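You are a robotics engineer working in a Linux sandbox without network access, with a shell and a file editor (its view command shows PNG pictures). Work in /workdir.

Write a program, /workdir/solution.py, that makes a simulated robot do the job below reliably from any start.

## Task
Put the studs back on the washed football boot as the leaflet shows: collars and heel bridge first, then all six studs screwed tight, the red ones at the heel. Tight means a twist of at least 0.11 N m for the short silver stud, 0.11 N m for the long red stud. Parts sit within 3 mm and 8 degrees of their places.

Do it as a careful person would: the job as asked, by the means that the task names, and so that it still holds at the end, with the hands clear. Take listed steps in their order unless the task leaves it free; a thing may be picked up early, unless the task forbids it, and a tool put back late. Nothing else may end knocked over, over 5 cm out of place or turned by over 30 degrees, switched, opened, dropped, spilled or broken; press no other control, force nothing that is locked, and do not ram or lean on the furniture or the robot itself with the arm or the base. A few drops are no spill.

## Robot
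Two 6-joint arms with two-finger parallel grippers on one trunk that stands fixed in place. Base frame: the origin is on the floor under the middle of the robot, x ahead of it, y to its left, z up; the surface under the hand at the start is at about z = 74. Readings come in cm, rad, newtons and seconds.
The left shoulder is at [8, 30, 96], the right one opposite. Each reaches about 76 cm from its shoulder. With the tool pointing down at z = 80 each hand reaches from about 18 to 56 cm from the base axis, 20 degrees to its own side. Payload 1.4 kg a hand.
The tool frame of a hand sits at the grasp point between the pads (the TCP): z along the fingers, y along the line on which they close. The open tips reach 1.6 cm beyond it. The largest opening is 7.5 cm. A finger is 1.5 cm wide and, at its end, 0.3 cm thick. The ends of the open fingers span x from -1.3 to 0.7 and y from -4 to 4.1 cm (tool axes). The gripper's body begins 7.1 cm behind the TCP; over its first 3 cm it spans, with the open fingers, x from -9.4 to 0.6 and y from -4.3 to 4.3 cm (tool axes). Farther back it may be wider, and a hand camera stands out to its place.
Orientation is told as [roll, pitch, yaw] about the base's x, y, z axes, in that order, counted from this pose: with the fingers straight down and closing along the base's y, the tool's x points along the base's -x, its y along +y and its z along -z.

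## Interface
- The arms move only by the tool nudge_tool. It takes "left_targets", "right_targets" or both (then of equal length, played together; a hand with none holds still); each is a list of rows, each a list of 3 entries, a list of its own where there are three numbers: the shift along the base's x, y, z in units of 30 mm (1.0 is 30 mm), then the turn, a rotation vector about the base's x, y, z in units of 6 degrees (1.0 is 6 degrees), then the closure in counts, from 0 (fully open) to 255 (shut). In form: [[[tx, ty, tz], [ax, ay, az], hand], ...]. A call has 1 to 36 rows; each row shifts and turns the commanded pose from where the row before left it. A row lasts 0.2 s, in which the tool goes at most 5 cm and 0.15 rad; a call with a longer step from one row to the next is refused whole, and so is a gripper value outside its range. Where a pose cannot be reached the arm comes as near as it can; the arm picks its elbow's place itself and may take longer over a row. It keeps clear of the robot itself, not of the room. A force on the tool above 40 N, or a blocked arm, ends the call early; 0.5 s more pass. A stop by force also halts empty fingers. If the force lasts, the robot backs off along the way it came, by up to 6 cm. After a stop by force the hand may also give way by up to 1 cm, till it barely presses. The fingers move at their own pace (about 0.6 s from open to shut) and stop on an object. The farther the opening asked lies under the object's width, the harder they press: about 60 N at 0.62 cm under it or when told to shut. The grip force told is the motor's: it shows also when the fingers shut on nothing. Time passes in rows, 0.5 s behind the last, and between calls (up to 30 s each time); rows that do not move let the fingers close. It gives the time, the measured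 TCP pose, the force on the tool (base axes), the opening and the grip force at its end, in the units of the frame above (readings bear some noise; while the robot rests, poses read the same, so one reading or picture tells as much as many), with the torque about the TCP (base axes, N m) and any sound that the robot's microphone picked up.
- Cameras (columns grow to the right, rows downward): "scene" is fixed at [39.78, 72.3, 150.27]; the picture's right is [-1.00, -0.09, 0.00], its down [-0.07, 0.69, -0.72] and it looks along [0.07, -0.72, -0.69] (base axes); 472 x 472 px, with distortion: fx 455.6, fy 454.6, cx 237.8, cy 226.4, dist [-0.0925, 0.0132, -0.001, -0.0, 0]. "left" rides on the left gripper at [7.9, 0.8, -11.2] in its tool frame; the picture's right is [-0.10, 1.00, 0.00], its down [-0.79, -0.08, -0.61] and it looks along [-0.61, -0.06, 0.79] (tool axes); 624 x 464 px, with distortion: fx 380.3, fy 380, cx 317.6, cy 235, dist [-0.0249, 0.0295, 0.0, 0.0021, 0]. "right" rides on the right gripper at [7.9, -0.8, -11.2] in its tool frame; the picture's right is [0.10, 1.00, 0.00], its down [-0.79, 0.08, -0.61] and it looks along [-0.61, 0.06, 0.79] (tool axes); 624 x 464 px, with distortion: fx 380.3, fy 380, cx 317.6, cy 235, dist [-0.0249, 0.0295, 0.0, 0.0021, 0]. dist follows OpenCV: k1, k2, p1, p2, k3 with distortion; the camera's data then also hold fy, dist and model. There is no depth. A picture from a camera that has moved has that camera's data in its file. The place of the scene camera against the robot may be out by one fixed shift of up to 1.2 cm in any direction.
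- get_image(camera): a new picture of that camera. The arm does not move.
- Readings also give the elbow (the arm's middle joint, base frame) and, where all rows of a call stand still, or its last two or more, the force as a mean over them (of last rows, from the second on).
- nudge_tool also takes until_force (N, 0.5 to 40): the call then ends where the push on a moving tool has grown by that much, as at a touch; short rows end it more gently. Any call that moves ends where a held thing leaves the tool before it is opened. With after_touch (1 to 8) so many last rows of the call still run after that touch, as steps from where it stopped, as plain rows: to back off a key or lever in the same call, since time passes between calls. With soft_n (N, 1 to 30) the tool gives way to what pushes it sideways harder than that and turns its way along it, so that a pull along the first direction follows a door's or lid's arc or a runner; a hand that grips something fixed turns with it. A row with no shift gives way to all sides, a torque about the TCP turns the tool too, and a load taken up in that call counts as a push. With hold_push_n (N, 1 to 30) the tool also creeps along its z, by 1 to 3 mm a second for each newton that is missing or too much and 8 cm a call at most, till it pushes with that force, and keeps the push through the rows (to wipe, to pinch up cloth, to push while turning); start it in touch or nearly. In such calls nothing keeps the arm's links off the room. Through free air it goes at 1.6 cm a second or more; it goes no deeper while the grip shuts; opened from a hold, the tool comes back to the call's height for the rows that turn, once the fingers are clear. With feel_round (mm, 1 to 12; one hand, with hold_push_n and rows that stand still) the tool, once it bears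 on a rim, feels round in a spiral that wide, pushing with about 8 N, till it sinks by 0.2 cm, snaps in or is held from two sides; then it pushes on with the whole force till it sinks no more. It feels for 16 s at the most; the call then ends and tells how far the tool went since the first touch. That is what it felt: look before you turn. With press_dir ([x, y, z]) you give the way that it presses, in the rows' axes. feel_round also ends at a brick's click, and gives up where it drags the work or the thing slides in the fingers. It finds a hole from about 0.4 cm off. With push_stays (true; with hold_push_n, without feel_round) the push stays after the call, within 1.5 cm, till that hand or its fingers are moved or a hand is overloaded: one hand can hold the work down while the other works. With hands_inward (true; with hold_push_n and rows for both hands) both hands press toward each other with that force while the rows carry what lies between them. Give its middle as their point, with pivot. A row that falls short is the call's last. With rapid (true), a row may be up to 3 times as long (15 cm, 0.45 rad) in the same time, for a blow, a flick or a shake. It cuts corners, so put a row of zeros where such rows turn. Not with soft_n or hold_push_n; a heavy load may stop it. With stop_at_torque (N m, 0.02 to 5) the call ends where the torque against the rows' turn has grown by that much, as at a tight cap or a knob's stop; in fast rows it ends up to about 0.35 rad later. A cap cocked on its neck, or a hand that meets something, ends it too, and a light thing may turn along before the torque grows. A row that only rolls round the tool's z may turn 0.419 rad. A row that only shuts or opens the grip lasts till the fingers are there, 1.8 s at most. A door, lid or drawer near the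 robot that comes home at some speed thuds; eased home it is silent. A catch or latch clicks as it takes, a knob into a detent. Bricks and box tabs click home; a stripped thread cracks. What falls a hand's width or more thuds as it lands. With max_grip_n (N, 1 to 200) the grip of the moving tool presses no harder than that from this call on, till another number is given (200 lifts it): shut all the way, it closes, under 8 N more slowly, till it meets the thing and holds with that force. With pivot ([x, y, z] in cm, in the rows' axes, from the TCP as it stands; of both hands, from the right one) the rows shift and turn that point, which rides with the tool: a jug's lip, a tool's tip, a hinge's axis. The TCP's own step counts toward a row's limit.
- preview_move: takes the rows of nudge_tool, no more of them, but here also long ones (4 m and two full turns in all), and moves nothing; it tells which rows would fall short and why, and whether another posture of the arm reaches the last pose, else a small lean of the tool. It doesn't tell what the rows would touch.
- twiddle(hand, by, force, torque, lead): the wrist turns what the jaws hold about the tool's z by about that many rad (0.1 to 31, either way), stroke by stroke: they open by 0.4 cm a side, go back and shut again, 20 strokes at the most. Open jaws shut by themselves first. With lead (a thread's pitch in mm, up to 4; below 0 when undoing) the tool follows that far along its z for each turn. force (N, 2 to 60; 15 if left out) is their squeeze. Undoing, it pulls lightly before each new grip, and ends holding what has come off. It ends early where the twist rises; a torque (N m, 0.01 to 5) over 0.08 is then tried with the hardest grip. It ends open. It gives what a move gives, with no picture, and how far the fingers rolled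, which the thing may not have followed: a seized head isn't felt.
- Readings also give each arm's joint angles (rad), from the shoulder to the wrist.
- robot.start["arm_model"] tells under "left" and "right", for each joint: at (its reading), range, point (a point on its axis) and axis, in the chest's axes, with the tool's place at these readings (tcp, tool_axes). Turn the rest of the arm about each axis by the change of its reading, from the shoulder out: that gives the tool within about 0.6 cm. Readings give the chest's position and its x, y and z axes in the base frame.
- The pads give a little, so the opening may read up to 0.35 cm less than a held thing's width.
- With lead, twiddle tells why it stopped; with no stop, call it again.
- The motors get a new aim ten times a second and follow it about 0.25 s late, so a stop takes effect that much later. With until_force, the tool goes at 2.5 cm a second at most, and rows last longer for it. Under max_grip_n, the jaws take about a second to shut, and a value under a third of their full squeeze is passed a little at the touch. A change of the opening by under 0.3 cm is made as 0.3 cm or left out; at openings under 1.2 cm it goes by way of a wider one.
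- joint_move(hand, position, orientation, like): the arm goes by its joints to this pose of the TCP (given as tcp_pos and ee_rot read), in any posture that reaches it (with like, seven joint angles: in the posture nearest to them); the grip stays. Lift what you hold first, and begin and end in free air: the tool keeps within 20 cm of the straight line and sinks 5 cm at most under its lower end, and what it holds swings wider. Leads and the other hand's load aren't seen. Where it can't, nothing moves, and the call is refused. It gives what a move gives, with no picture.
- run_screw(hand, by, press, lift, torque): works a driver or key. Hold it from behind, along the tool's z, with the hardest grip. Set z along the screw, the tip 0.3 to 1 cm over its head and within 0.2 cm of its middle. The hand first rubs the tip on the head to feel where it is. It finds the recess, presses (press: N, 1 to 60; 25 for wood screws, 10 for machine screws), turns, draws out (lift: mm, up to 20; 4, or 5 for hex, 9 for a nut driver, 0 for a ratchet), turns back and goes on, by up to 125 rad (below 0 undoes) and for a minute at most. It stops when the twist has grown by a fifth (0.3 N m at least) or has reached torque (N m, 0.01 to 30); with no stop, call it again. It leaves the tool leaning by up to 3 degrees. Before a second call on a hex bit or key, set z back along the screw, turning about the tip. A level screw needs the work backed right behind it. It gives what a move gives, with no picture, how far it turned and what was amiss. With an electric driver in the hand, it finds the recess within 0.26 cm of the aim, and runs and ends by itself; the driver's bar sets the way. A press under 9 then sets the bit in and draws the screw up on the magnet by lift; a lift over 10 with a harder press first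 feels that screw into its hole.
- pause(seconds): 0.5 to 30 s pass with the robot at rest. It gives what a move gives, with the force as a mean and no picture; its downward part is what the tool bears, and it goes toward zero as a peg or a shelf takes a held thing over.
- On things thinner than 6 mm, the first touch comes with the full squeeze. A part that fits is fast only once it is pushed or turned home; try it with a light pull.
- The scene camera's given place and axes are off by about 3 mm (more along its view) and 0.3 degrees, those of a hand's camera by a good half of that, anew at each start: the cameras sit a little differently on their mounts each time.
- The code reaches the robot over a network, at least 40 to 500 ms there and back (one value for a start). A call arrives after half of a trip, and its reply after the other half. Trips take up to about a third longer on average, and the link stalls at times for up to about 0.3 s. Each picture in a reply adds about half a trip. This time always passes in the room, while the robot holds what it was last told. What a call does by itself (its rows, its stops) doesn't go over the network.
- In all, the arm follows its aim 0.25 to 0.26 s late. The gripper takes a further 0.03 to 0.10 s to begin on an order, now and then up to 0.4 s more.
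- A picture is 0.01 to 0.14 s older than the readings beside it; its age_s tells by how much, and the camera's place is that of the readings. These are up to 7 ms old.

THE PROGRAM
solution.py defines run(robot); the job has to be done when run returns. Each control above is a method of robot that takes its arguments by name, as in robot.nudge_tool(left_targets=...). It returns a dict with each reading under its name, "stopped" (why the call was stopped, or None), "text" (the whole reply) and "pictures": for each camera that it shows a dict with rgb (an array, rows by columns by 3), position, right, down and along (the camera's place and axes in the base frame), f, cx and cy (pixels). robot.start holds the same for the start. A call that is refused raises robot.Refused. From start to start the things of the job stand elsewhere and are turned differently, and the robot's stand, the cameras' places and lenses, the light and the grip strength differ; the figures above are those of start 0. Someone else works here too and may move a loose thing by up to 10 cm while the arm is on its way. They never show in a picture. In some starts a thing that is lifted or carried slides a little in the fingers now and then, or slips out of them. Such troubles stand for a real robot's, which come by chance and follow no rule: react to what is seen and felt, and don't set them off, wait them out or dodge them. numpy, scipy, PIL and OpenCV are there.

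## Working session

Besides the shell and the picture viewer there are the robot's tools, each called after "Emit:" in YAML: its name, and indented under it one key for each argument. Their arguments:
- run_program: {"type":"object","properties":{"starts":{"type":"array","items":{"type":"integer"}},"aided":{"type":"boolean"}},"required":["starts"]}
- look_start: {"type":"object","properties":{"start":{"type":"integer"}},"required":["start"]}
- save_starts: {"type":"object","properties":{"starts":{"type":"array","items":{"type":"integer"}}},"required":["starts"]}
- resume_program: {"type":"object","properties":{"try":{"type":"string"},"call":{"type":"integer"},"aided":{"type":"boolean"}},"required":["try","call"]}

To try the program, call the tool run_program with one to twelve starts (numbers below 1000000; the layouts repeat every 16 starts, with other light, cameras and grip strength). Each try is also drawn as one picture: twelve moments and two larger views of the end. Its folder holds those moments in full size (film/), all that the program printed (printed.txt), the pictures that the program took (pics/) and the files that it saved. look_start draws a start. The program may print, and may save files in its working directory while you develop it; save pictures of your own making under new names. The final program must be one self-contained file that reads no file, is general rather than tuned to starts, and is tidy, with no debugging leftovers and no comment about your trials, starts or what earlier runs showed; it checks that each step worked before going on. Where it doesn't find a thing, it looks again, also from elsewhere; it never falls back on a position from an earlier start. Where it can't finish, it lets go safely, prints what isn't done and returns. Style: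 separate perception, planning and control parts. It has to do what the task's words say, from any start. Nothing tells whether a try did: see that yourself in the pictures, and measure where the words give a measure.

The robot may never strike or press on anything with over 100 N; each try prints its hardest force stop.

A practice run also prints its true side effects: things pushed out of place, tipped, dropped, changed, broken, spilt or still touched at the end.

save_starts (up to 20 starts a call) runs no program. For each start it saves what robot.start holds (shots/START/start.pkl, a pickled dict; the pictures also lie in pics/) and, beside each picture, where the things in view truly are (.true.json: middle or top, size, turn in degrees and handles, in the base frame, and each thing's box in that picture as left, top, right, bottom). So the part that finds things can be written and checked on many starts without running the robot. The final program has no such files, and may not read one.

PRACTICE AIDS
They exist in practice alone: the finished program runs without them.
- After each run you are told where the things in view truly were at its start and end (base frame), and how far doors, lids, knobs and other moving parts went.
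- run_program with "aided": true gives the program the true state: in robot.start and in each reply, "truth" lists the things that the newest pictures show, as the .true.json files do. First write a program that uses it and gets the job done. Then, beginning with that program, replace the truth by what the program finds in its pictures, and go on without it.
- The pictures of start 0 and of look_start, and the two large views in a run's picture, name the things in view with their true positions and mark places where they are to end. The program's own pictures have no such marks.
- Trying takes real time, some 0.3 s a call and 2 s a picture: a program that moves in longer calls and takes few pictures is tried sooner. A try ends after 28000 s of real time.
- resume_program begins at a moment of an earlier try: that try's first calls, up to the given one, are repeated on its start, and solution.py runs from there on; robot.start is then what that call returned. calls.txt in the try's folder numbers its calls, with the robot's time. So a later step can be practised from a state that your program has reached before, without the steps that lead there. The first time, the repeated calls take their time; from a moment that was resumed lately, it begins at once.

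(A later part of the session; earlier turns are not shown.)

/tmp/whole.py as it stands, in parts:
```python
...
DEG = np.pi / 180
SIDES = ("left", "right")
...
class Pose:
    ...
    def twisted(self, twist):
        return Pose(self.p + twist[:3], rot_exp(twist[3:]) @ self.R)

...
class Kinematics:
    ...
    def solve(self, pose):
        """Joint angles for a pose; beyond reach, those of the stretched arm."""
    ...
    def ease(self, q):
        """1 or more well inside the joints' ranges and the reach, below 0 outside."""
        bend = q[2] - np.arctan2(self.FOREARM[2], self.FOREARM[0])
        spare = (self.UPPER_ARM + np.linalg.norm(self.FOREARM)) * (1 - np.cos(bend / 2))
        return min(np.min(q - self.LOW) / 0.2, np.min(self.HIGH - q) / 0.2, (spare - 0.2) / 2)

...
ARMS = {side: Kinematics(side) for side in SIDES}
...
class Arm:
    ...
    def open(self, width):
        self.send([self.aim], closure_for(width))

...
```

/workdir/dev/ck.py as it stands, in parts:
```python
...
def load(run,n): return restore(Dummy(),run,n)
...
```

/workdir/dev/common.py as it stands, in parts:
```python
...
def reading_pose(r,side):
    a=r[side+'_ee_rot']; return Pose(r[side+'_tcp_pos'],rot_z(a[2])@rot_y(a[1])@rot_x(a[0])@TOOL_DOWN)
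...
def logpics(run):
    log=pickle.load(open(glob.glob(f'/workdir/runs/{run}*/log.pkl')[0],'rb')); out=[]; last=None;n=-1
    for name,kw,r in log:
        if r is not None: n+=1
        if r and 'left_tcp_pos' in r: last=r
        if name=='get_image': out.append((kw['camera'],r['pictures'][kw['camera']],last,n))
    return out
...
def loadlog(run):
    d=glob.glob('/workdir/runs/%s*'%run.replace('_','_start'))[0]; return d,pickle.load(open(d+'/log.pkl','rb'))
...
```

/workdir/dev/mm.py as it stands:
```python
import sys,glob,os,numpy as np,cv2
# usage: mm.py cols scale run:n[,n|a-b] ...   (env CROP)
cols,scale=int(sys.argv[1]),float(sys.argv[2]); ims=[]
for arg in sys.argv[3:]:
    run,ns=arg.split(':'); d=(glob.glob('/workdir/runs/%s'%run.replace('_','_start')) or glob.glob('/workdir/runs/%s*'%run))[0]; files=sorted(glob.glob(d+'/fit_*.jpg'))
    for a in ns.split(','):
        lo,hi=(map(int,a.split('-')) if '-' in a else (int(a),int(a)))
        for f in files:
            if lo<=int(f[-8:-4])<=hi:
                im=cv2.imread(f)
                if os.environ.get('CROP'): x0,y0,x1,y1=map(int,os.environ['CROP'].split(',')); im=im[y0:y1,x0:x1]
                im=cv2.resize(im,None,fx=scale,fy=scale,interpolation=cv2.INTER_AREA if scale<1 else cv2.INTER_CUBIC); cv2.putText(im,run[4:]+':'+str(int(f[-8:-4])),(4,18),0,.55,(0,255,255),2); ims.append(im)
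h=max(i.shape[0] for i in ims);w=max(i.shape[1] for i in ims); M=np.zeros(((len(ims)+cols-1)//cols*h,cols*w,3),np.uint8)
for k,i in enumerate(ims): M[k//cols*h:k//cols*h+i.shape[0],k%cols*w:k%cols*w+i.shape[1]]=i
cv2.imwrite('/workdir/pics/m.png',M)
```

View /workdir/pics/m.png

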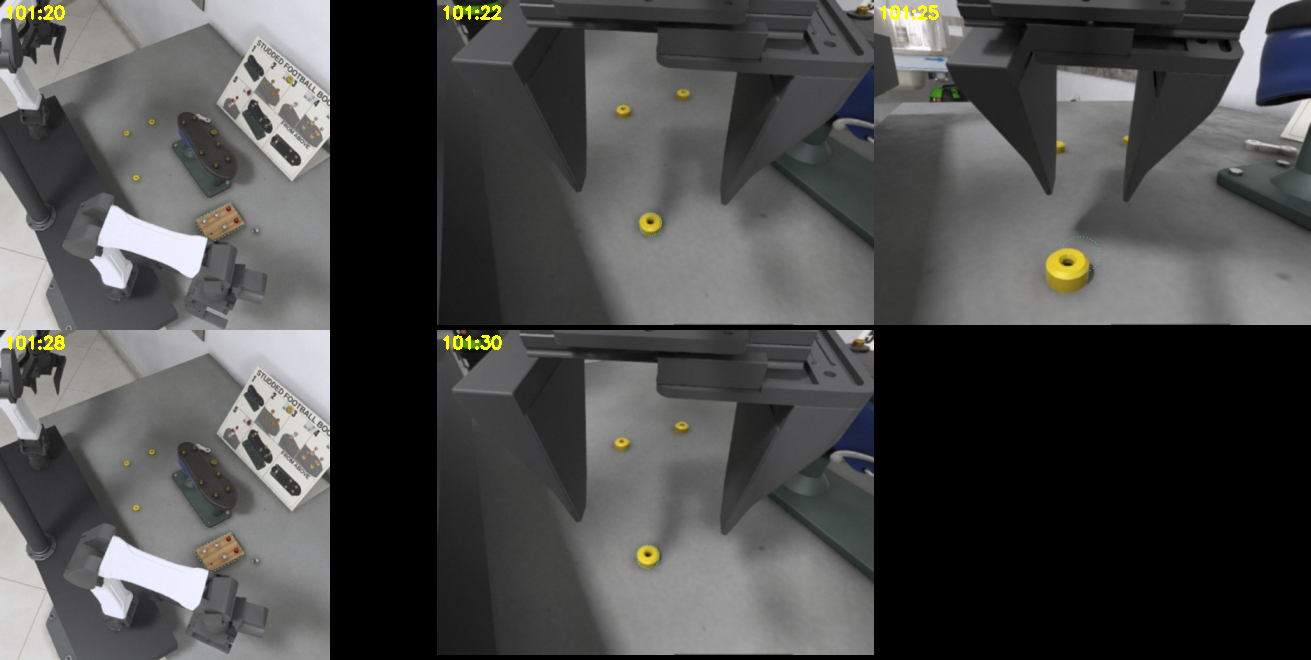

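```bash
cd /workdir; grep -n -B9 MISHAP runs/027_start97/trace.txt | cut -d- -f2- | grep -v "^$" | head -75 | cut -c1-190
```

```text
168 CHECKPOINT Step(kind='bridge', socket=array([0., 0., 0.])) t=220
168 choose 0.33 left bridge [75.55 37.31 74.  ] grip [76.64 37.69 75.67] y-161 t53 to [48.62 21.86 89.48]
168  route l 2 [64.78 35.41 82.93] y6 t40
171  fit br0.60 br1.00 br0.77
171  refit True bridge [75.56 37.67 74.  ] h-160
171 choose 0.26 left bridge [75.56 37.67 74.  ] grip [76.65 38.07 75.67] y-160 t53 to [48.64 21.86 89.5 ]
171  route l 1 [74.48 37.27 79.17] y20 t53
173  fit 
173  refit False bridge [75.56 37.67 74.  ] h-160
152:173 MISHAP the bridge is not where it was  
-
241  fit wo0.98 | re0.90 | re1.00
241  refit True silver stud [ 43.34 -13.04  76.  ] h11
244  shut l p [ 43.02 -12.67  77.85] lag [ 0.14 -0.2   0.29] F [-1.1  2.   0.9] w 1.3
245 took 1.3 [-0.06  0.   -0.01]
245  route l 2 [50.91  3.33 96.23] y-30 t33
248  fit co1.00 | co1.00 | co1.00
250  fit co0.86 | co1.00 | co0.89
260 lowered [ 0.09 -0.03 -0.12] l p [50.98  3.25 92.54] lag [ 0.28 -0.14  0.79] F [ 6.  -3.2  5. ] w 1.27
265  STOP stopped in row 1 (left hand): the force on the tool passed its limit a l p [53.58  2.36 92.38] lag [0. 0. 0.] F [-17.4   7.9  -1.1] w 3.04
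211:265 MISHAP the left arm stopped: stopped in row 1 (left hand): the force on the tool passed its limit at 40 N (the readings are from after the stop); the commanded pose is now the measur
-
336 lowered [ 0.13 -0.12  1.15] l p [50.92  2.87 93.75] lag [ 0.73 -0.32  1.86] F [ 1.2 -1.   3.2] w 1.27
337 lowered [ 0.17 -0.14  1.12] l p [50.94  2.83 93.72] lag [ 0.76 -0.34  1.82] F [-5.7  2.9 -0.9] w 1.27
338  fit co0.81 | co0.81 | co0.86
345 lowered [-0.08 -0.03  0.76] l p [50.38  3.57 93.36] lag [-0.01 -0.31  0.88] F [ 0.  -0.9  0.9] w 1.27
347 lowered [0.15 0.29 0.82] l p [50.74  3.73 93.42] lag [ 0.4  -0.2   1.22] F [ 1.8 -0.8  2.8] w 1.27
348  fit co0.81 | co0.83 | co0.84
354 lowered [0.06 0.09 1.05] l p [51.61  3.   93.65] lag [0.43 0.23 1.66] F [-1.4  2.7  1.4] w 1.27
355 lowered [0.07 0.09 1.06] l p [51.61  3.   93.67] lag [0.43 0.22 1.67] F [ 1.5 -1.   2.6] w 1.27
356  fit co0.84 | co0.81 | co0.87
254:358 MISHAP the silver stud does not go home  
-
441 lowered [0.02 0.02 0.94] l p [50.98  2.98 93.55] lag [ 0.48 -0.    1.35] F [-1.7  1.6  1.8] w 1.27
443 lowered [0.05 0.05 0.94] l p [51.02  3.   93.55] lag [ 0.58 -0.03  1.6 ] F [ 2.5 -0.5  3.1] w 1.27
444  fit co0.84 | co0.81 | co0.89
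450 lowered [-0.05  0.01  0.67] l p [50.52  3.52 93.29] lag [ 0.1  -0.21  0.89] F [-5.6  2.3 -0.3] w 1.27
452 lowered [0.22 0.11 0.81] l p [50.8   3.47 93.42] lag [ 0.45 -0.28  1.3 ] F [ 3.1 -0.8  2.1] w 1.27
453  fit co0.81 | co0.81 | co0.86
461 lowered [ 0.13 -0.05  1.05] l p [51.68  2.77 93.66] lag [ 0.48 -0.55  1.58] F [ 1.2 -2.3  2. ] w 1.27
462 lowered [0.05 0.05 1.04] l p [51.66  2.9  93.66] lag [ 0.48 -0.39  1.57] F [ 1.3 -0.7  2.1] w 1.27
463  fit co0.81 | co0.81 | co0.87
301:465 MISHAP the silver stud does not go home  
-
544  route l 2 [51.43  3.83 95.48] y-91 t46
547  fit co0.97 | co1.00
549  fit co1.00 | co0.79 | br1.00 br1.00
551  fit co1.00 | co0.72 | co0.84 | co0.89 | br0.96
565  shut l p [50.68  2.73 91.7 ] lag [0.11 0.13 0.75] F [ 3.9 -5.6  0.7] w 1.92
567  fit co1.00 | co0.61 | co0.76 | co0.92 | br1.00
592  fit co1.00 | co0.61 | co0.70 | co0.89 | br0.96
630  fit co1.00 | co0.58 | co0.78 | co0.89 | br0.96
672  STOP stopped in row 3 (left hand): the held thing left the tool; the comman l p [50.65  3.27 93.19] lag [0. 0. 0.] F [-0.3  0.7 -2.5] w 0.06
0.1 1.27 1.30 |652 z+0.1 1.30 1.30 |658 z+0.1 1.27 1.30 1.30 1.30 1.30 1.30 1.30 |669 z+0.3 1.30 1.30 1.36 
-
859 CHECKPOINT Step(kind='silver stud', socket=array([ -1.9, -18.8,   0. ])) t=1196
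859 choose -0.03 right silver stud [48.75 -5.29 74.67] grip [48.11 -5.7  75.78] y37 t45 to [33.9  12.64 74.67]
859  route l 1 [ 17.47  46.38 100.  ] y55 t4
860  route r 1 [41.72 -7.88 86.36] y31 t20
862  refit True silver stud [48.54 -5.65 74.67] h62
862 choose 0.49 right silver stud [48.54 -5.65 74.67] grip [48.47 -5.79 75.83] y62 t40 to [33.89 12.66 74.67]
862  route r 2 [48.47 -5.79 79.33] y62 t40
865  refit True silver stud [48.52 -5.74 74.67] h58
871  STOP stopped in row 2 (right hand): the force on the tool passed its limit  r p [48.34 -4.82 79.06] lag [0. 0. 0.] F [ 1.7  0.  -0.3] w 3.13
399:871 MISHAP the right arm stopped: stopped in row 2 (right hand): the force on the tool passed its limit at 41 N (the readings are from after the stop); the commanded pose is now the meas
-
874  route r 1 [ 38.62 -16.14  89.28] y22 t10
876  fit wo1.00
876 choose 0.68 right silver stud [48.97 -5.27 74.67] grip [48.95 -5.42 75.83] y80 t40 to [33.81  0.83 74.67]
876  route r 1 [42.4  -7.72 86.36] y30 t20
878  refit True silver stud [48.8  -5.61 74.67] h58
878 choose 0.36 right silver stud [48.8  -5.61 74.67] grip [48.72 -5.74 75.83] y58 t40 to [33.85 12.84 74.67]
878  route r 2 [48.72 -5.74 79.33] y58 t40
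881  refit True silver stud [48.73 -5.65 74.67] h54
886  STOP stopped in row 1 (right hand): the force on the tool passed its limit  r p [47.8  -5.45 78.76] lag [0. 0. 0.] F [-0.2 -1.9  0.8] w 3.1
```

```bash
cd /workdir; cat dev/steps.py; python dev/steps.py 027_97 259-268
```

```text
from common import *
d,log=loadlog(sys.argv[1]); lo,hi=map(int,sys.argv[2].split('-')); aim={s:reading_pose(log[0][2],s) for s in SIDES}; prev=dict(aim)
for n,(name,kw,r) in enumerate(log):
    if name!='nudge_tool':
        if lo<=n<=hi: print(n,name,[(t['name'].split()[-1],t['centre'],t['yaw'],t['tilt']) for t in (r or {}).get('truth') or [] if len(sys.argv)>3 and sys.argv[3] in t['name'] and t['centre'][2]>80])
        continue
    s='left' if 'left_targets' in kw else 'right'; a0=aim[s]
    for row in kw[s+'_targets']: aim[s]=aim[s].twisted(np.r_[np.array(row[0])*3,np.array(row[1])*6*DEG])
    p=reading_pose(r,s); Z=rot_z(-(bearing(p.R[:,1])-np.pi/2))
    if lo<=n<=hi: print(n,s[0],len(kw[s+'_targets']),'cmd',Z@(aim[s].p-a0.p),'moved',Z@(p.p-prev[s].p),'lag',Z@(p.p-aim[s].p),'rotlag',np.round(Z@aim[s].twist_to(p)[3:]/DEG,1),'F',np.round(Z@np.array(r[s+'_force']),1),'w',r[s+'_gripper_width'],r['stopped'] or '')
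    prev[s]=p
    if r['stopped']: aim[s]=p
259 l 1 cmd [ 0.    0.   -0.25] moved [ 0.02 -0.12 -0.01] lag [ 0.26 -0.1   0.52] rotlag [ 0.2 -0.5 -0. ] F [8.2 0.4 5.5] w 1.27 
260 l 1 cmd [-0.08  0.   -0.25] moved [-0.03  0.12  0.02] lag [0.31 0.02 0.79] rotlag [ 0.1 -1.1  0.1] F [6.8 0.2 5. ] w 1.27 
261 l 1 cmd [0.22 0.01 0.55] moved [-0.02  0.07 -0.06] lag [0.08 0.08 0.18] rotlag [ 0.1 -0.5  0.2] F [-9.8 -0.5 -4.2] w 1.27 
262 l 1 cmd [ 0.    0.   -0.25] moved [ 0.02 -0.04  0.02] lag [0.1  0.03 0.45] rotlag [ 0.1 -0.5  0.2] F [ 0.5 -0.6  1.9] w 1.27 
263 l 12 cmd [-0.28  0.41  0.  ] moved [0.17 1.64 1.59] lag [0.47 1.34 2.04] rotlag [ 5.1 -1.6  0. ] F [2.7 5.  1.7] w 1.3 
264 l 2 cmd [-1.15 -2.19 -3.58] moved [0.65 1.08 1.49] lag [2.31 4.6  7.11] rotlag [ 14.7 -10.2   1.8] F [ -7.1 -12.7  10.2] w 1.33 
265 l 1 cmd [0. 0. 0.] moved [-0.23 -0.13 -3.67] lag [1.99 4.51 3.44] rotlag [  9.2 -12.1   1.4] F [ -8.1 -17.3  -1.1] w 3.04 stopped in row 1 (left hand): the force on the tool passed its limit at 40 N (the readings are from after the stop); the commanded pose is now the measured one
266 l 2 cmd [-1.87 -4.46 -2.57] moved [-0.46 -1.33  0.41] lag [1.41 3.13 2.98] rotlag [11.  -3.5  0.1] F [-2.1 -7.2  0.8] w 3.07 
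267 l 23 cmd [17.18 51.51  9.52] moved [16.49 54.44  7.49] lag [ 0.07 -0.42  0.95] rotlag [ 1.7  0.3 -1.3] F [0.3 0.2 1.8] w 3.04 
268 get_image []
```

```bash
cd /workdir/dev; cat > t33.py <<'E'
from common import *
d,log=loadlog('027_97'); m=ARMS['left']
for n in range(261,267):
    name,kw,r=log[n]; print(n,np.array(r['left_joint angles']),m.solve(reading_pose(r,'left')),r['left_tcp_pos'],r['left_ee_rot'])
    if n in (263,264): print(np.round([np.r_[a,b] for a,b,c in kw['left_targets']][-3:],2)); print(r['text'][:300])
E
python t33.py; sed -n '/^245 took/,/^265 MISHAP/p' ../runs/027_start97/trace.txt | head -3; grep -n "sweep" ../runs/027_start97/trace.txt | head
```

```text
261 [0.54 0.61 0.   1.29 0.58 1.57 0.03] [-0.54  0.61  1.29  0.58 -0.   -0.03] [51.91, 2.47, 93.64] [-0.023, -0.661, -0.504]
262 [0.54 0.61 0.   1.29 0.58 1.57 0.03] [-0.54  0.61  1.29  0.58 -0.   -0.03] [51.91, 2.42, 93.66] [-0.023, -0.661, -0.504]
263 [ 0.42  0.98  0.    0.55  1.24  0.99 -1.06] [-0.42  0.98  0.55  1.24 -0.58  1.06] [53.55, 2.26, 95.25] [0.089, -0.677, -1.623]
[[ 0.01  0.    0.   -0.   -0.   -0.83]
 [ 0.01  0.    0.   -0.    0.   -0.83]
 [ 0.01  0.    0.    0.    0.   -0.83]]
time_s: 325.7
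left_tcp_pos: [53.55, 2.26, 95.25]
left_ee_rot: [0.089, -0.677, -1.623]
left_force: [5.0, -2.7, 1.7]
left_torque: [0.1, -0.05, 0.11]
left_gripper_width: 1.3
left_grip_force: 31.8
left_joint angles: [0.421, 0.977, 0.0, 0.552, 1.236, 0.988, -1.058]
left_elbow: [27.8, 20.3, 110.8]
right_t
264 [ 0.41  1.07  0.    0.33  1.3   0.93 -1.02] [-0.4   1.07  0.33  1.31 -0.64  1.02] [54.65, 1.64, 96.74] [0.098, -0.749, -1.606]
[[-0.37  0.18 -0.6   0.35  0.8  -0.  ]
 [-0.37  0.18 -0.6   0.35  0.8  -0.  ]]
time_s: 326.7
left_tcp_pos: [54.65, 1.64, 96.74]
left_ee_rot: [0.098, -0.749, -1.606]
left_force: [-12.9, 6.7, 10.2]
left_torque: [-1.0, -3.06, -0.02]
left_gripper_width: 1.33
left_grip_force: 33.7
left_joint angles: [0.405, 1.072, 0.0, 0.333, 1.304, 0.932, -1.018]
left_elbow: [29.1, 20.11, 108.59]

265 [ 0.38  1.16  0.    0.31  1.32  0.85 -1.04] [-0.38  1.16  0.31  1.32 -0.72  1.04] [54.52, 1.87, 93.07] [-0.035, -0.787, -1.534]
266 [ 0.39  1.09  0.    0.41  1.33  0.87 -1.03] [-0.39  1.09  0.42  1.33 -0.7   1.03] [53.18, 2.31, 93.48] [-0.08, -0.752, -1.499]
245 took 1.3 [-0.06  0.   -0.01]
245  route l 2 [50.91  3.33 96.23] y-30 t33
248  fit co1.00 | co1.00 | co1.00
337:544 sweep left 0.92 [ 46.    29.31 -90.69]
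338:544 sweep right 0.49 [ 52.    43.54 -16.46]
380:754 sweep left 0.94 [ 33.    35.52 -84.48]
381:754 sweep right 0.51 [46.   70.53 10.53]
```

```bash
cd /workdir/dev; cat > t33.py <<'E'
from common import *
d,log=loadlog('027_97'); m=ARMS['left']
print([ (j['range']) for j in log[0][2]['arm_model']['left']['joints']] if 'joints' in log[0][2]['arm_model']['left'] else log[0][2]['arm_model']['left'])
aim=reading_pose(log[0][2],'left')
for n,(name,kw,r) in enumerate(log[:267]):
    if name=='nudge_tool' and 'left_targets' in kw:
        for k,row in enumerate(kw['left_targets']):
            aim=aim.twisted(np.r_[np.array(row[0])*3,np.array(row[1])*6*DEG])
            if n==263 and k%3==2: print('   ',m.solve(aim),m.ease(m.solve(aim)))
        if n>260: print(n,'aim',m.solve(aim),'read',m.solve(reading_pose(r,'left')),aim.p,r['text'][-200:] if n==263 else '')
        if r['stopped'] or 'out of reach' in r['text']: aim=reading_pose(r,'left')
E
python t33.py
```

```text
{'at': [0.00401, 0.47613, 0.0, 1.62263, 1.03882, 1.56713, -0.00227], 'range': [[-2.58309, 3.01942], [-1.53589, 2.05949], [0.0, 0.0], [0.03491, 3.05433], [-1.53589, 1.53589], [0.03491, 3.10669], [-2.05949, 2.05949]], 'point': [[6.0, 30.0, -4.09], [8.0, 29.99, 0.0], [8.0, 29.99, 0.0], [20.1, 29.94, 23.46], [44.29, 29.84, 16.3], [48.27, 29.83, 8.92], [44.33, 29.83, 5.37]], 'axis': [[0.0, 0.0, -1.0], [0.004, 1.0, 0.0], [0.0, 0.0, 0.0], [0.004, 1.0, 0.0], [0.004, 1.0, 0.0], [1.0, -0.004, 0.004], [-0.004, 0.0038, 1.0]], 'slides': [False, False, False, False, False, False, False], 'tcp': [39.98, 29.81, -7.74], 'tool_axes': [[-1.0, 0.0062, -0.004], [0.0063, 1.0, -0.0037], [0.004, -0.0038, -1.0]]}
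261 aim [-0.54  0.62  1.29  0.59 -0.   -0.03] read [-0.54  0.61  1.29  0.58 -0.   -0.03] [51.81  2.44 93.46] 
262 aim [-0.54  0.62  1.29  0.58 -0.   -0.03] read [-0.54  0.61  1.29  0.58 -0.   -0.03] [51.81  2.44 93.21] 
    [-0.5   0.64  1.26  0.62 -0.19  0.22] 3.180002096764343
    [-0.46  0.69  1.15  0.73 -0.35  0.47] 2.5514115230020322
    [-0.44  0.8   0.96  0.94 -0.49  0.75] 1.54600615686503
    [-0.42  1.01  0.56  1.29 -0.59  1.05] 0.2239858409135058
263 aim [-0.42  1.01  0.56  1.29 -0.59  1.05] read [-0.42  0.98  0.55  1.24 -0.58  1.06] [52.21  2.73 93.21] ]
right_elbow: [4.8, -28.19, 122.09]
left joints allow a turn about the tool's z of: [0.873, -0.175]
chest position: [-0.01, -0.0, 96.0]
chest axes: [[1.0, 0.0, 0.0], [0.0, 1.0, 0.0], [0.0, 0.0, 1.0]]
264 aim [-0.42  1.17  0.37  1.5  -0.59  1.06] read [-0.4   1.07  0.33  1.31 -0.64  1.02] [49.98  3.8  89.63] 
265 aim [-0.42  1.17  0.37  1.5  -0.59  1.06] read [-0.38  1.16  0.31  1.32 -0.72  1.04] [49.98  3.8  89.63] 
266 aim [-0.38  1.17  0.37  1.5  -0.72  1.04] read [-0.39  1.09  0.42  1.33 -0.7   1.03] [50.03  3.66 90.5 ] 
```

```bash
cd /workdir/dev; cat > t34.py <<'E'
from common import *
rows=[]
for d in sorted(glob.glob('/workdir/runs/02[5-9]*')+glob.glob('/workdir/runs/0[3-9]*')):
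    log=pickle.load(open(d+'/log.pkl','rb')); aim={s:reading_pose(log[0][2],s) for s in SIDES}
    for n,(name,kw,r) in enumerate(log):
        if name!='nudge_tool': continue
        s='left' if 'left_targets' in kw else 'right'; m=ARMS[s]
        for row in kw[s+'_targets']: aim[s]=aim[s].twisted(np.r_[np.array(row[0])*3,np.array(row[1])*6*DEG])
        p=reading_pose(r,s); qa,qr=m.solve(aim[s]),m.solve(p)
        rows.append((d[-12:].replace('start',''),n,s[0],qa,qa-qr,np.array(r[s+'_torque']),np.array(r[s+'_force']),r[s+'_gripper_width']))
        if r['stopped'] or 'out of reach' in r['text']: aim[s]=p
Q=np.array([r[3] for r in rows]);E=np.array([r[4] for r in rows]); print(len(rows))
for j,bins in ((3,[-1.6,-1.3,-1,0,1,1.2,1.3,1.4,1.6]),(2,[0,.5,.6,.7,.9,1.2,2.4,3.1])):
    for a,b in zip(bins,bins[1:]):
        k=(Q[:,j]>a)&(Q[:,j]<=b)
        if k.any(): print('q%d'%j,a,b,k.sum(),'median',np.median(E[k],0).round(3)*100,'p95',np.percentile(np.abs(E[k]),95,axis=0)*100)
for r in rows:
    if r[3][3]>1.2 and abs(r[4][3])>0.035 or r[3][3]>1.38: print(*r[:3],r[3],r[4]*100,r[5])
E
python t34.py | head -60
```

```text
7846
q3 -1.3 -1 98 median [-0.2  0.8 -0.2  0.   0.2 -0.4] p95 [ 1.65  4.68  4.6   4.16 12.04  3.73]
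q3 -1 0 596 median [ 0.1  0.4  0.  -0.2 -0.1  0. ] p95 [1.53 3.74 2.29 5.14 4.41 1.36]
q3 0 1 4573 median [-0.   0.5 -0.3  0.2 -0.2  0.1] p95 [0.97 2.25 5.22 4.44 2.25 1.62]
q3 1 1.2 2075 median [-0.1  0.8 -1.1  0.7 -0.2  0.1] p95 [0.69 2.34 3.96 2.91 1.56 1.28]
q3 1.2 1.3 270 median [-0.1  0.4 -0.4  0.2 -0.3  0. ] p95 [1.05 2.16 3.8  2.83 1.37 1.23]
q3 1.3 1.4 203 median [-0.  -0.3  0.   0.2 -0.   0. ] p95 [1.01 2.99 5.42 2.35 0.85 1.17]
q3 1.4 1.6 31 median [-0.2  1.2 -1.7  2.6  0.3  0. ] p95 [ 1.26  9.29  8.31 18.61  3.34  1.72]
q2 0 0.5 33 median [-0.   3.2 -3.9  4.5 -0.2  0.1] p95 [ 1.25  9.49 10.61 19.54  3.11  1.69]
q2 0.5 0.6 41 median [ 0.   0.6 -0.5  1.  -0.3  0.2] p95 [0.44 3.23 5.04 5.07 1.2  1.15]
q2 0.6 0.7 35 median [ 0.1  0.8 -1.   1.3 -0.4  0.2] p95 [0.39 3.6  6.16 4.22 1.82 1.28]
q2 0.7 0.9 1167 median [-0.   0.8 -1.3  0.7 -0.3  0.2] p95 [0.45 2.49 4.25 3.19 1.37 1.27]
q2 0.9 1.2 1888 median [-0.   0.5 -0.5  0.3 -0.2  0.1] p95 [0.78 3.31 6.75 5.58 2.04 1.36]
q2 1.2 2.4 4457 median [-0.   0.5 -0.3  0.2 -0.1  0.1] p95 [1.14 2.01 3.49 3.06 2.45 1.77]
q2 2.4 3.1 225 median [-0.1  0.5 -0.1 -0.1  0.  -0.2] p95 [2.16 3.56 4.08 6.37 4.11 1.06]
025_101 1 l [-0.    0.43  1.32  1.39 -0.    0.  ] [-0.26 -0.09 -1.03  0.21 -0.   -0.06] [ 0.02 -0.02  0.03]
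025_101 3 r [-0.    0.43  1.33  1.38 -0.   -0.  ] [-0.04 -0.02 -1.04  0.66  0.1  -0.04] [ 0.04 -0.05  0.01]
025_101 420 r [ 0.63  1.12  0.37  1.5  -0.63  1.07] [-0.06  6.74 -7.57 16.03 -0.52  0.2 ] [ 0.2  -0.27  0.06]
025_102 3 r [-0.    0.43  1.33  1.39 -0.01 -0.  ] [ 0.04 -0.63 -0.35  0.38 -0.1   0.04] [-0.01 -0.07  0.01]
025_102 36 l [-0.01  0.2   1.1   1.45 -0.05  0.04] [-0.44 -0.32 -0.5   0.37  0.99 -0.24] [-0.03 -0.06 -0.04]
025_103 1 l [0.   0.43 1.32 1.39 0.   0.  ] [-0.25 -0.15 -0.98  0.64  0.1  -0.05] [ 0.01 -0.03  0.01]
025_103 788 r [ 0.73  1.15  0.37  1.5  -0.53  0.89] [-0.94  8.32 -7.85 14.62  0.97 -0.86] [0.03 0.01 0.08]
/025_96 1 l [0.   0.43 1.32 1.39 0.   0.  ] [-0.15 -0.42 -1.66  0.98 -0.    0.05] [ 0.01 -0.06  0.01]
/025_96 3 r [-0.    0.43  1.33  1.39 -0.   -0.  ] [ 0.01 -0.85 -0.05 -0.2  -0.1  -0.19] [-0.03 -0.08  0.02]
/025_96 682 r [ 0.57  0.98  0.49  1.44 -0.51  1.11] [ 0.15 -1.87  4.12 -1.99 -0.43 -0.14] [-0.03  0.06  0.03]
/025_96 684 r [ 0.37  0.94  0.57  1.39  0.53 -1.05] [-0.67 -2.53  5.04 -2.84 -0.1  -0.67] [ 0.09 -0.01 -0.02]
/025_96 803 r [-0.96 -0.16  1.89  1.38 -0.    0.03] [-0.27 -0.76  0.2  -0.44  0.5  -0.31] [-0.1   0.02 -0.02]
/025_96 856 r [-0.96 -0.16  1.89  1.38 -0.    0.03] [ 0.73 -0.92 -0.01  0.12  0.33  1.17] [-0.02 -0.03 -0.04]
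/025_96 987 r [-0.96 -0.16  1.9   1.38 -0.    0.03] [ 0.19 -0.48 -1.02  0.69  0.49  0.65] [-0.08 -0.04  0.06]
/025_96 994 r [-0.96 -0.16  1.9   1.38 -0.    0.03] [ 0.53 -1.13 -0.37  0.08  0.01  0.59] [-0.03  0.03 -0.06]
/025_96 1001 r [-0.96 -0.15  1.89  1.38 -0.    0.03] [ 0.08 -0.78 -1.21  0.86  0.34  0.81] [-0.04 -0.03 -0.06]
/025_96 1008 r [-0.96 -0.15  1.89  1.38 -0.    0.03] [-0.13 -0.91 -0.96  0.38  0.19  0.42] [-0.07 -0.03 -0.02]
/025_98 1 l [0.   0.43 1.32 1.38 0.   0.  ] [-0.05 -0.41 -0.53  0.44 -0.1   0.05] [ 0.01 -0.06  0.03]
/025_98 3 r [-0.    0.43  1.32  1.39 -0.   -0.  ] [-0.21 -0.4  -0.92  0.52 -0.   -0.21] [ 0.02 -0.03 -0.02]
/025_99 1 l [0.   0.43 1.31 1.41 0.   0.  ] [-0.08 -1.02  0.43 -0.51 -0.    0.12] [ 0.03 -0.05 -0.02]
/025_99 19 l [ 0.97 -0.15  1.88  1.38  0.02 -0.01] [ 0.35 -0.83  0.61  0.4  -0.04  0.76] [-0.01  0.07 -0.01]
/025_99 603 r [-0.2   0.39  1.2   1.41 -0.04  0.14] [-0.9  -0.18 -1.82  0.28  1.19 -0.44] [-0.02 -0.03 -0.03]
/025_99 745 r [-0.2   0.38  1.2   1.41 -0.04  0.14] [-0.82  0.08 -1.45 -0.23  0.68  0.05] [-0.06 -0.09 -0.04]
s/026_1 1 l [-0.    0.43  1.32  1.38  0.    0.  ] [ 0.2  -0.48 -0.45  0.24 -0.1  -0.  ] [ 0.01 -0.06 -0.03]
s/026_1 3 r [ 0.    0.43  1.33  1.38 -0.   -0.  ] [-0.17 -0.34 -0.02 -0.04  0.   -0.07] [ 0.01 -0.03  0.03]
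/026_14 1 l [ 0.    0.43  1.32  1.39 -0.    0.  ] [-0.35 -0.1  -0.64 -0.07 -0.1  -0.35] [-0.01 -0.02  0.01]
/026_14 3 r [-0.    0.43  1.33  1.39  0.   -0.  ] [ 0.28 -0.37  0.32 -0.66  0.1  -0.02] [ 0.03 -0.04 -0.01]
/026_17 1 l [-0.    0.43  1.32  1.38 -0.    0.  ] [ 0.23 -0.31 -0.16 -0.03 -0.    0.03] [ 0.   -0.08 -0.03]
/026_17 3 r [-0.    0.43  1.32  1.39  0.   -0.  ] [-0.14 -0.57  0.05 -0.07 -0.1   0.06] [ 0.01 -0.01  0.02]
/026_21 1 l [0.   0.43 1.33 1.39 0.01 0.  ] [-0.19 -0.61 -0.4   0.31  0.1  -0.09] [-0.02 -0.04  0.07]
/026_21 3 r [ 0.    0.43  1.33  1.38 -0.   -0.  ] [ 0.1   0.2  -0.85  0.15  0.    0.1 ] [-0.01 -0.06 -0.02]
/026_30 1 l [-0.    0.43  1.32  1.38  0.    0.  ] [ 0.08 -0.4  -0.66  0.56 -0.    0.28] [ 0.03 -0.06  0.02]
/026_30 3 r [-0.    0.43  1.33  1.39 -0.   -0.  ] [-0.24 -0.76 -0.95  0.91 -0.   -0.24] [ 0.   -0.06 -0.01]
027_101 1 l [-0.    0.43  1.32  1.39 -0.    0.  ] [-0.21 -0.26 -0.78  0.14 -0.   -0.01] [ 0.02 -0.01  0.01]
027_101 3 r [-0.    0.43  1.33  1.38 -0.   -0.  ] [-0.02 -0.08 -1.43  0.9   0.1  -0.02] [ 0.   -0.08  0.01]
027_102 3 r [-0.    0.43  1.33  1.39 -0.01 -0.  ] [-0.07 -0.66 -0.51  0.37 -0.1   0.03] [-0.01 -0.08  0.05]
027_102 123 l [-0.36  0.6   1.67  1.43  0.13  0.24] [-0.57  0.7  -0.97  0.91  0.03 -0.21] [ 0.   -0.01  0.01]
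027_102 278 l [ 0.36  0.63  1.36  1.4  -0.   -0.44] [-0.24  4.54  2.8   2.61 -0.63 -0.02] [ 0.16 -0.28  0.  ]
027_102 279 l [ 0.36  0.67  1.38  1.4  -0.03 -0.44] [-0.94  7.67  6.28  0.93 -1.93 -0.62] [ 0.36 -0.39  0.03]
027_102 280 l [ 0.36  0.71  1.4   1.39 -0.06 -0.44] [-1.69 11.1   8.44 -0.41 -3.16 -0.87] [ 0.61 -0.6  -0.01]
027_102 281 l [ 0.35  0.74  1.41  1.38 -0.07 -0.44] [-2.3  12.81  9.45 -0.61 -4.34 -1.14] [ 0.61 -0.65  0.06]
027_102 282 l [ 0.35  0.76  1.42  1.38 -0.08 -0.45] [-2.88 14.55 10.63 -1.04 -5.35 -1.46] [ 0.7  -0.73  0.02]
027_102 284 l [ 0.34  0.78  1.43  1.38 -0.09 -0.45] [-2.95 14.8  11.78 -4.43 -5.74 -1.55] [0.02 0.06 0.  ]
027_102 285 l [ 0.37  0.59  1.26  1.49 -0.03 -0.43] [ 0.12 -1.93 -1.83  1.17  0.24  0.01] [ 0.06 -0.05  0.  ]
027_102 286 l [ 0.37  0.47  1.28  1.47 -0.03 -0.43] [ 0.21 -0.8  -1.41  0.86  0.11  0.24] [ 0.02 -0.02  0.03]Exception ignored on flushing sys.stdout:
BrokenPipeError: [Errno 32] Broken pipe
```

```bash
cd /workdir; sed -n '/CHECKPOINT.*bridge/,$p' runs/027_start102/trace.txt | head -42 | cut -c1-170; python dev/mm.py 3 0.7 027_102:225-283
```

```text
180 CHECKPOINT Step(kind='bridge', socket=array([0., 0., 0.])) t=250
180 choose -0.22 left bridge [15.3   8.72 74.  ] grip [14.51  8.69 75.79] y-178 t-30 to [33.88 23.07 74.  ]
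180  route l 2 [17.68 13.23 92.9 ] y-126 t-0
183  fit 
183  refit False bridge [15.3   8.72 74.  ] h-268
183  route l 1 [ 17.47  46.38 100.  ] y55 t4
185  fit br1.00 br1.00 | co1.00 | co1.00 | co1.00 | co1.00
185  fit wo1.00
185 study [38.23 40.01 89.22] leaf 0.98 [61.29 15.64 74.  ] [('sil', 56, 16), ('sil', 58, 12), ('sil', 60, 18), ('sil', 62, 13), ('red', 65, 19), ('red', 66, 15)]
185  route l 1 [17.58 13.1  92.11] y-126 t-0
187  fit 
187 study [38.23 40.01 89.22] leaf 0.98 [61.29 15.64 74.  ] [('sil', 56, 16), ('sil', 58, 12), ('sil', 60, 18), ('sil', 62, 13), ('red', 65, 19), ('red', 66, 15)]
187  route l 1 [18.33 16.58 96.32] y-45 t10
189  fit 
189  fit wo0.95
189 study [38.21 40.   89.2 ] leaf 0.98 [61.29 15.61 74.  ] [('sil', 56, 16), ('sil', 58, 12), ('sil', 60, 18), ('sil', 62, 13), ('red', 65, 19), ('red', 66, 15)]
189  route l 1 [ 15.98   9.84 100.94] y-62 t20
191  fit 
191 study [38.21 40.   89.2 ] leaf 0.98 [61.29 15.61 74.  ] [('sil', 56, 16), ('sil', 58, 12), ('sil', 60, 18), ('sil', 62, 13), ('red', 65, 19), ('red', 66, 15), ('bri',
191 choose -0.21 left bridge [ 20.34 -14.66  74.  ] grip [ 19.92 -14.68  75.85] y-178 t-15 to [33.86 23.05 74.  ]
191  route l 1 [17.11 -7.11 91.74] y-72 t10
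193  fit 
193  refit False bridge [ 20.34 -14.66  74.  ] h-268
193  route l 1 [ 17.47  46.38 100.  ] y55 t4
195  fit br1.00 br1.00 | co1.00 | co1.00 | co1.00 | co1.00
195  fit wo1.00
195 study [38.21 40.   89.2 ] leaf 0.98 [61.28 15.61 74.  ] [('sil', 56, 16), ('sil', 58, 12), ('sil', 60, 18), ('sil', 62, 13), ('red', 65, 19), ('red', 66, 15)]
195  route r 1 [ 17.58 -18.9   92.08] y67 t-0
197 study [38.21 40.   89.2 ] leaf 0.98 [61.28 15.61 74.  ] [('sil', 56, 16), ('sil', 58, 12), ('sil', 60, 18), ('sil', 62, 13), ('red', 65, 19), ('red', 66, 15)]
197  route r 1 [ 18.18 -16.57  96.28] y45 t10
199 study [38.21 40.   89.2 ] leaf 0.98 [61.28 15.61 74.  ] [('sil', 56, 16), ('sil', 58, 12), ('sil', 60, 18), ('sil', 62, 13), ('red', 65, 19), ('red', 66, 15)]
199  route r 1 [ 24.68 -17.77  90.97] y31 t30
201 study [38.21 40.   89.2 ] leaf 0.98 [61.28 15.61 74.  ] [('sil', 56, 16), ('sil', 58, 12), ('sil', 60, 18), ('sil', 62, 13), ('red', 65, 19), ('red', 66, 15)]
201  route r 1 [23.86  5.03 92.08] y62 t-0
203 study [38.21 40.   89.2 ] leaf 0.98 [61.28 15.61 74.  ] [('sil', 56, 16), ('sil', 58, 12), ('sil', 60, 18), ('sil', 62, 13), ('red', 65, 19), ('red', 66, 15)]
203  route r 1 [34.97  3.6  90.94] y48 t10
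205 study [38.21 40.   89.2 ] leaf 0.98 [61.28 15.61 74.  ] [('sil', 56, 16), ('sil', 58, 12), ('sil', 60, 18), ('sil', 62, 13), ('red', 65, 19), ('red', 66, 15)]
205  route r 1 [ 47.26 -11.36  90.94] y23 t10
207 study [38.21 40.   89.2 ] leaf 0.98 [61.28 15.61 74.  ] [('sil', 56, 16), ('sil', 58, 12), ('sil', 60, 18), ('sil', 62, 13), ('red', 65, 19), ('red', 66, 15)]
207  route r 1 [45.95  2.92 89.28] y39 t20
209  fit wo1.00
209 study [38.2  39.99 89.2 ] leaf 0.98 [61.27 15.6  74.  ] [('sil', 56, 16), ('sil', 58, 12), ('sil', 60, 18), ('sil', 62, 13), ('red', 65, 19), ('red', 66, 15)]
```

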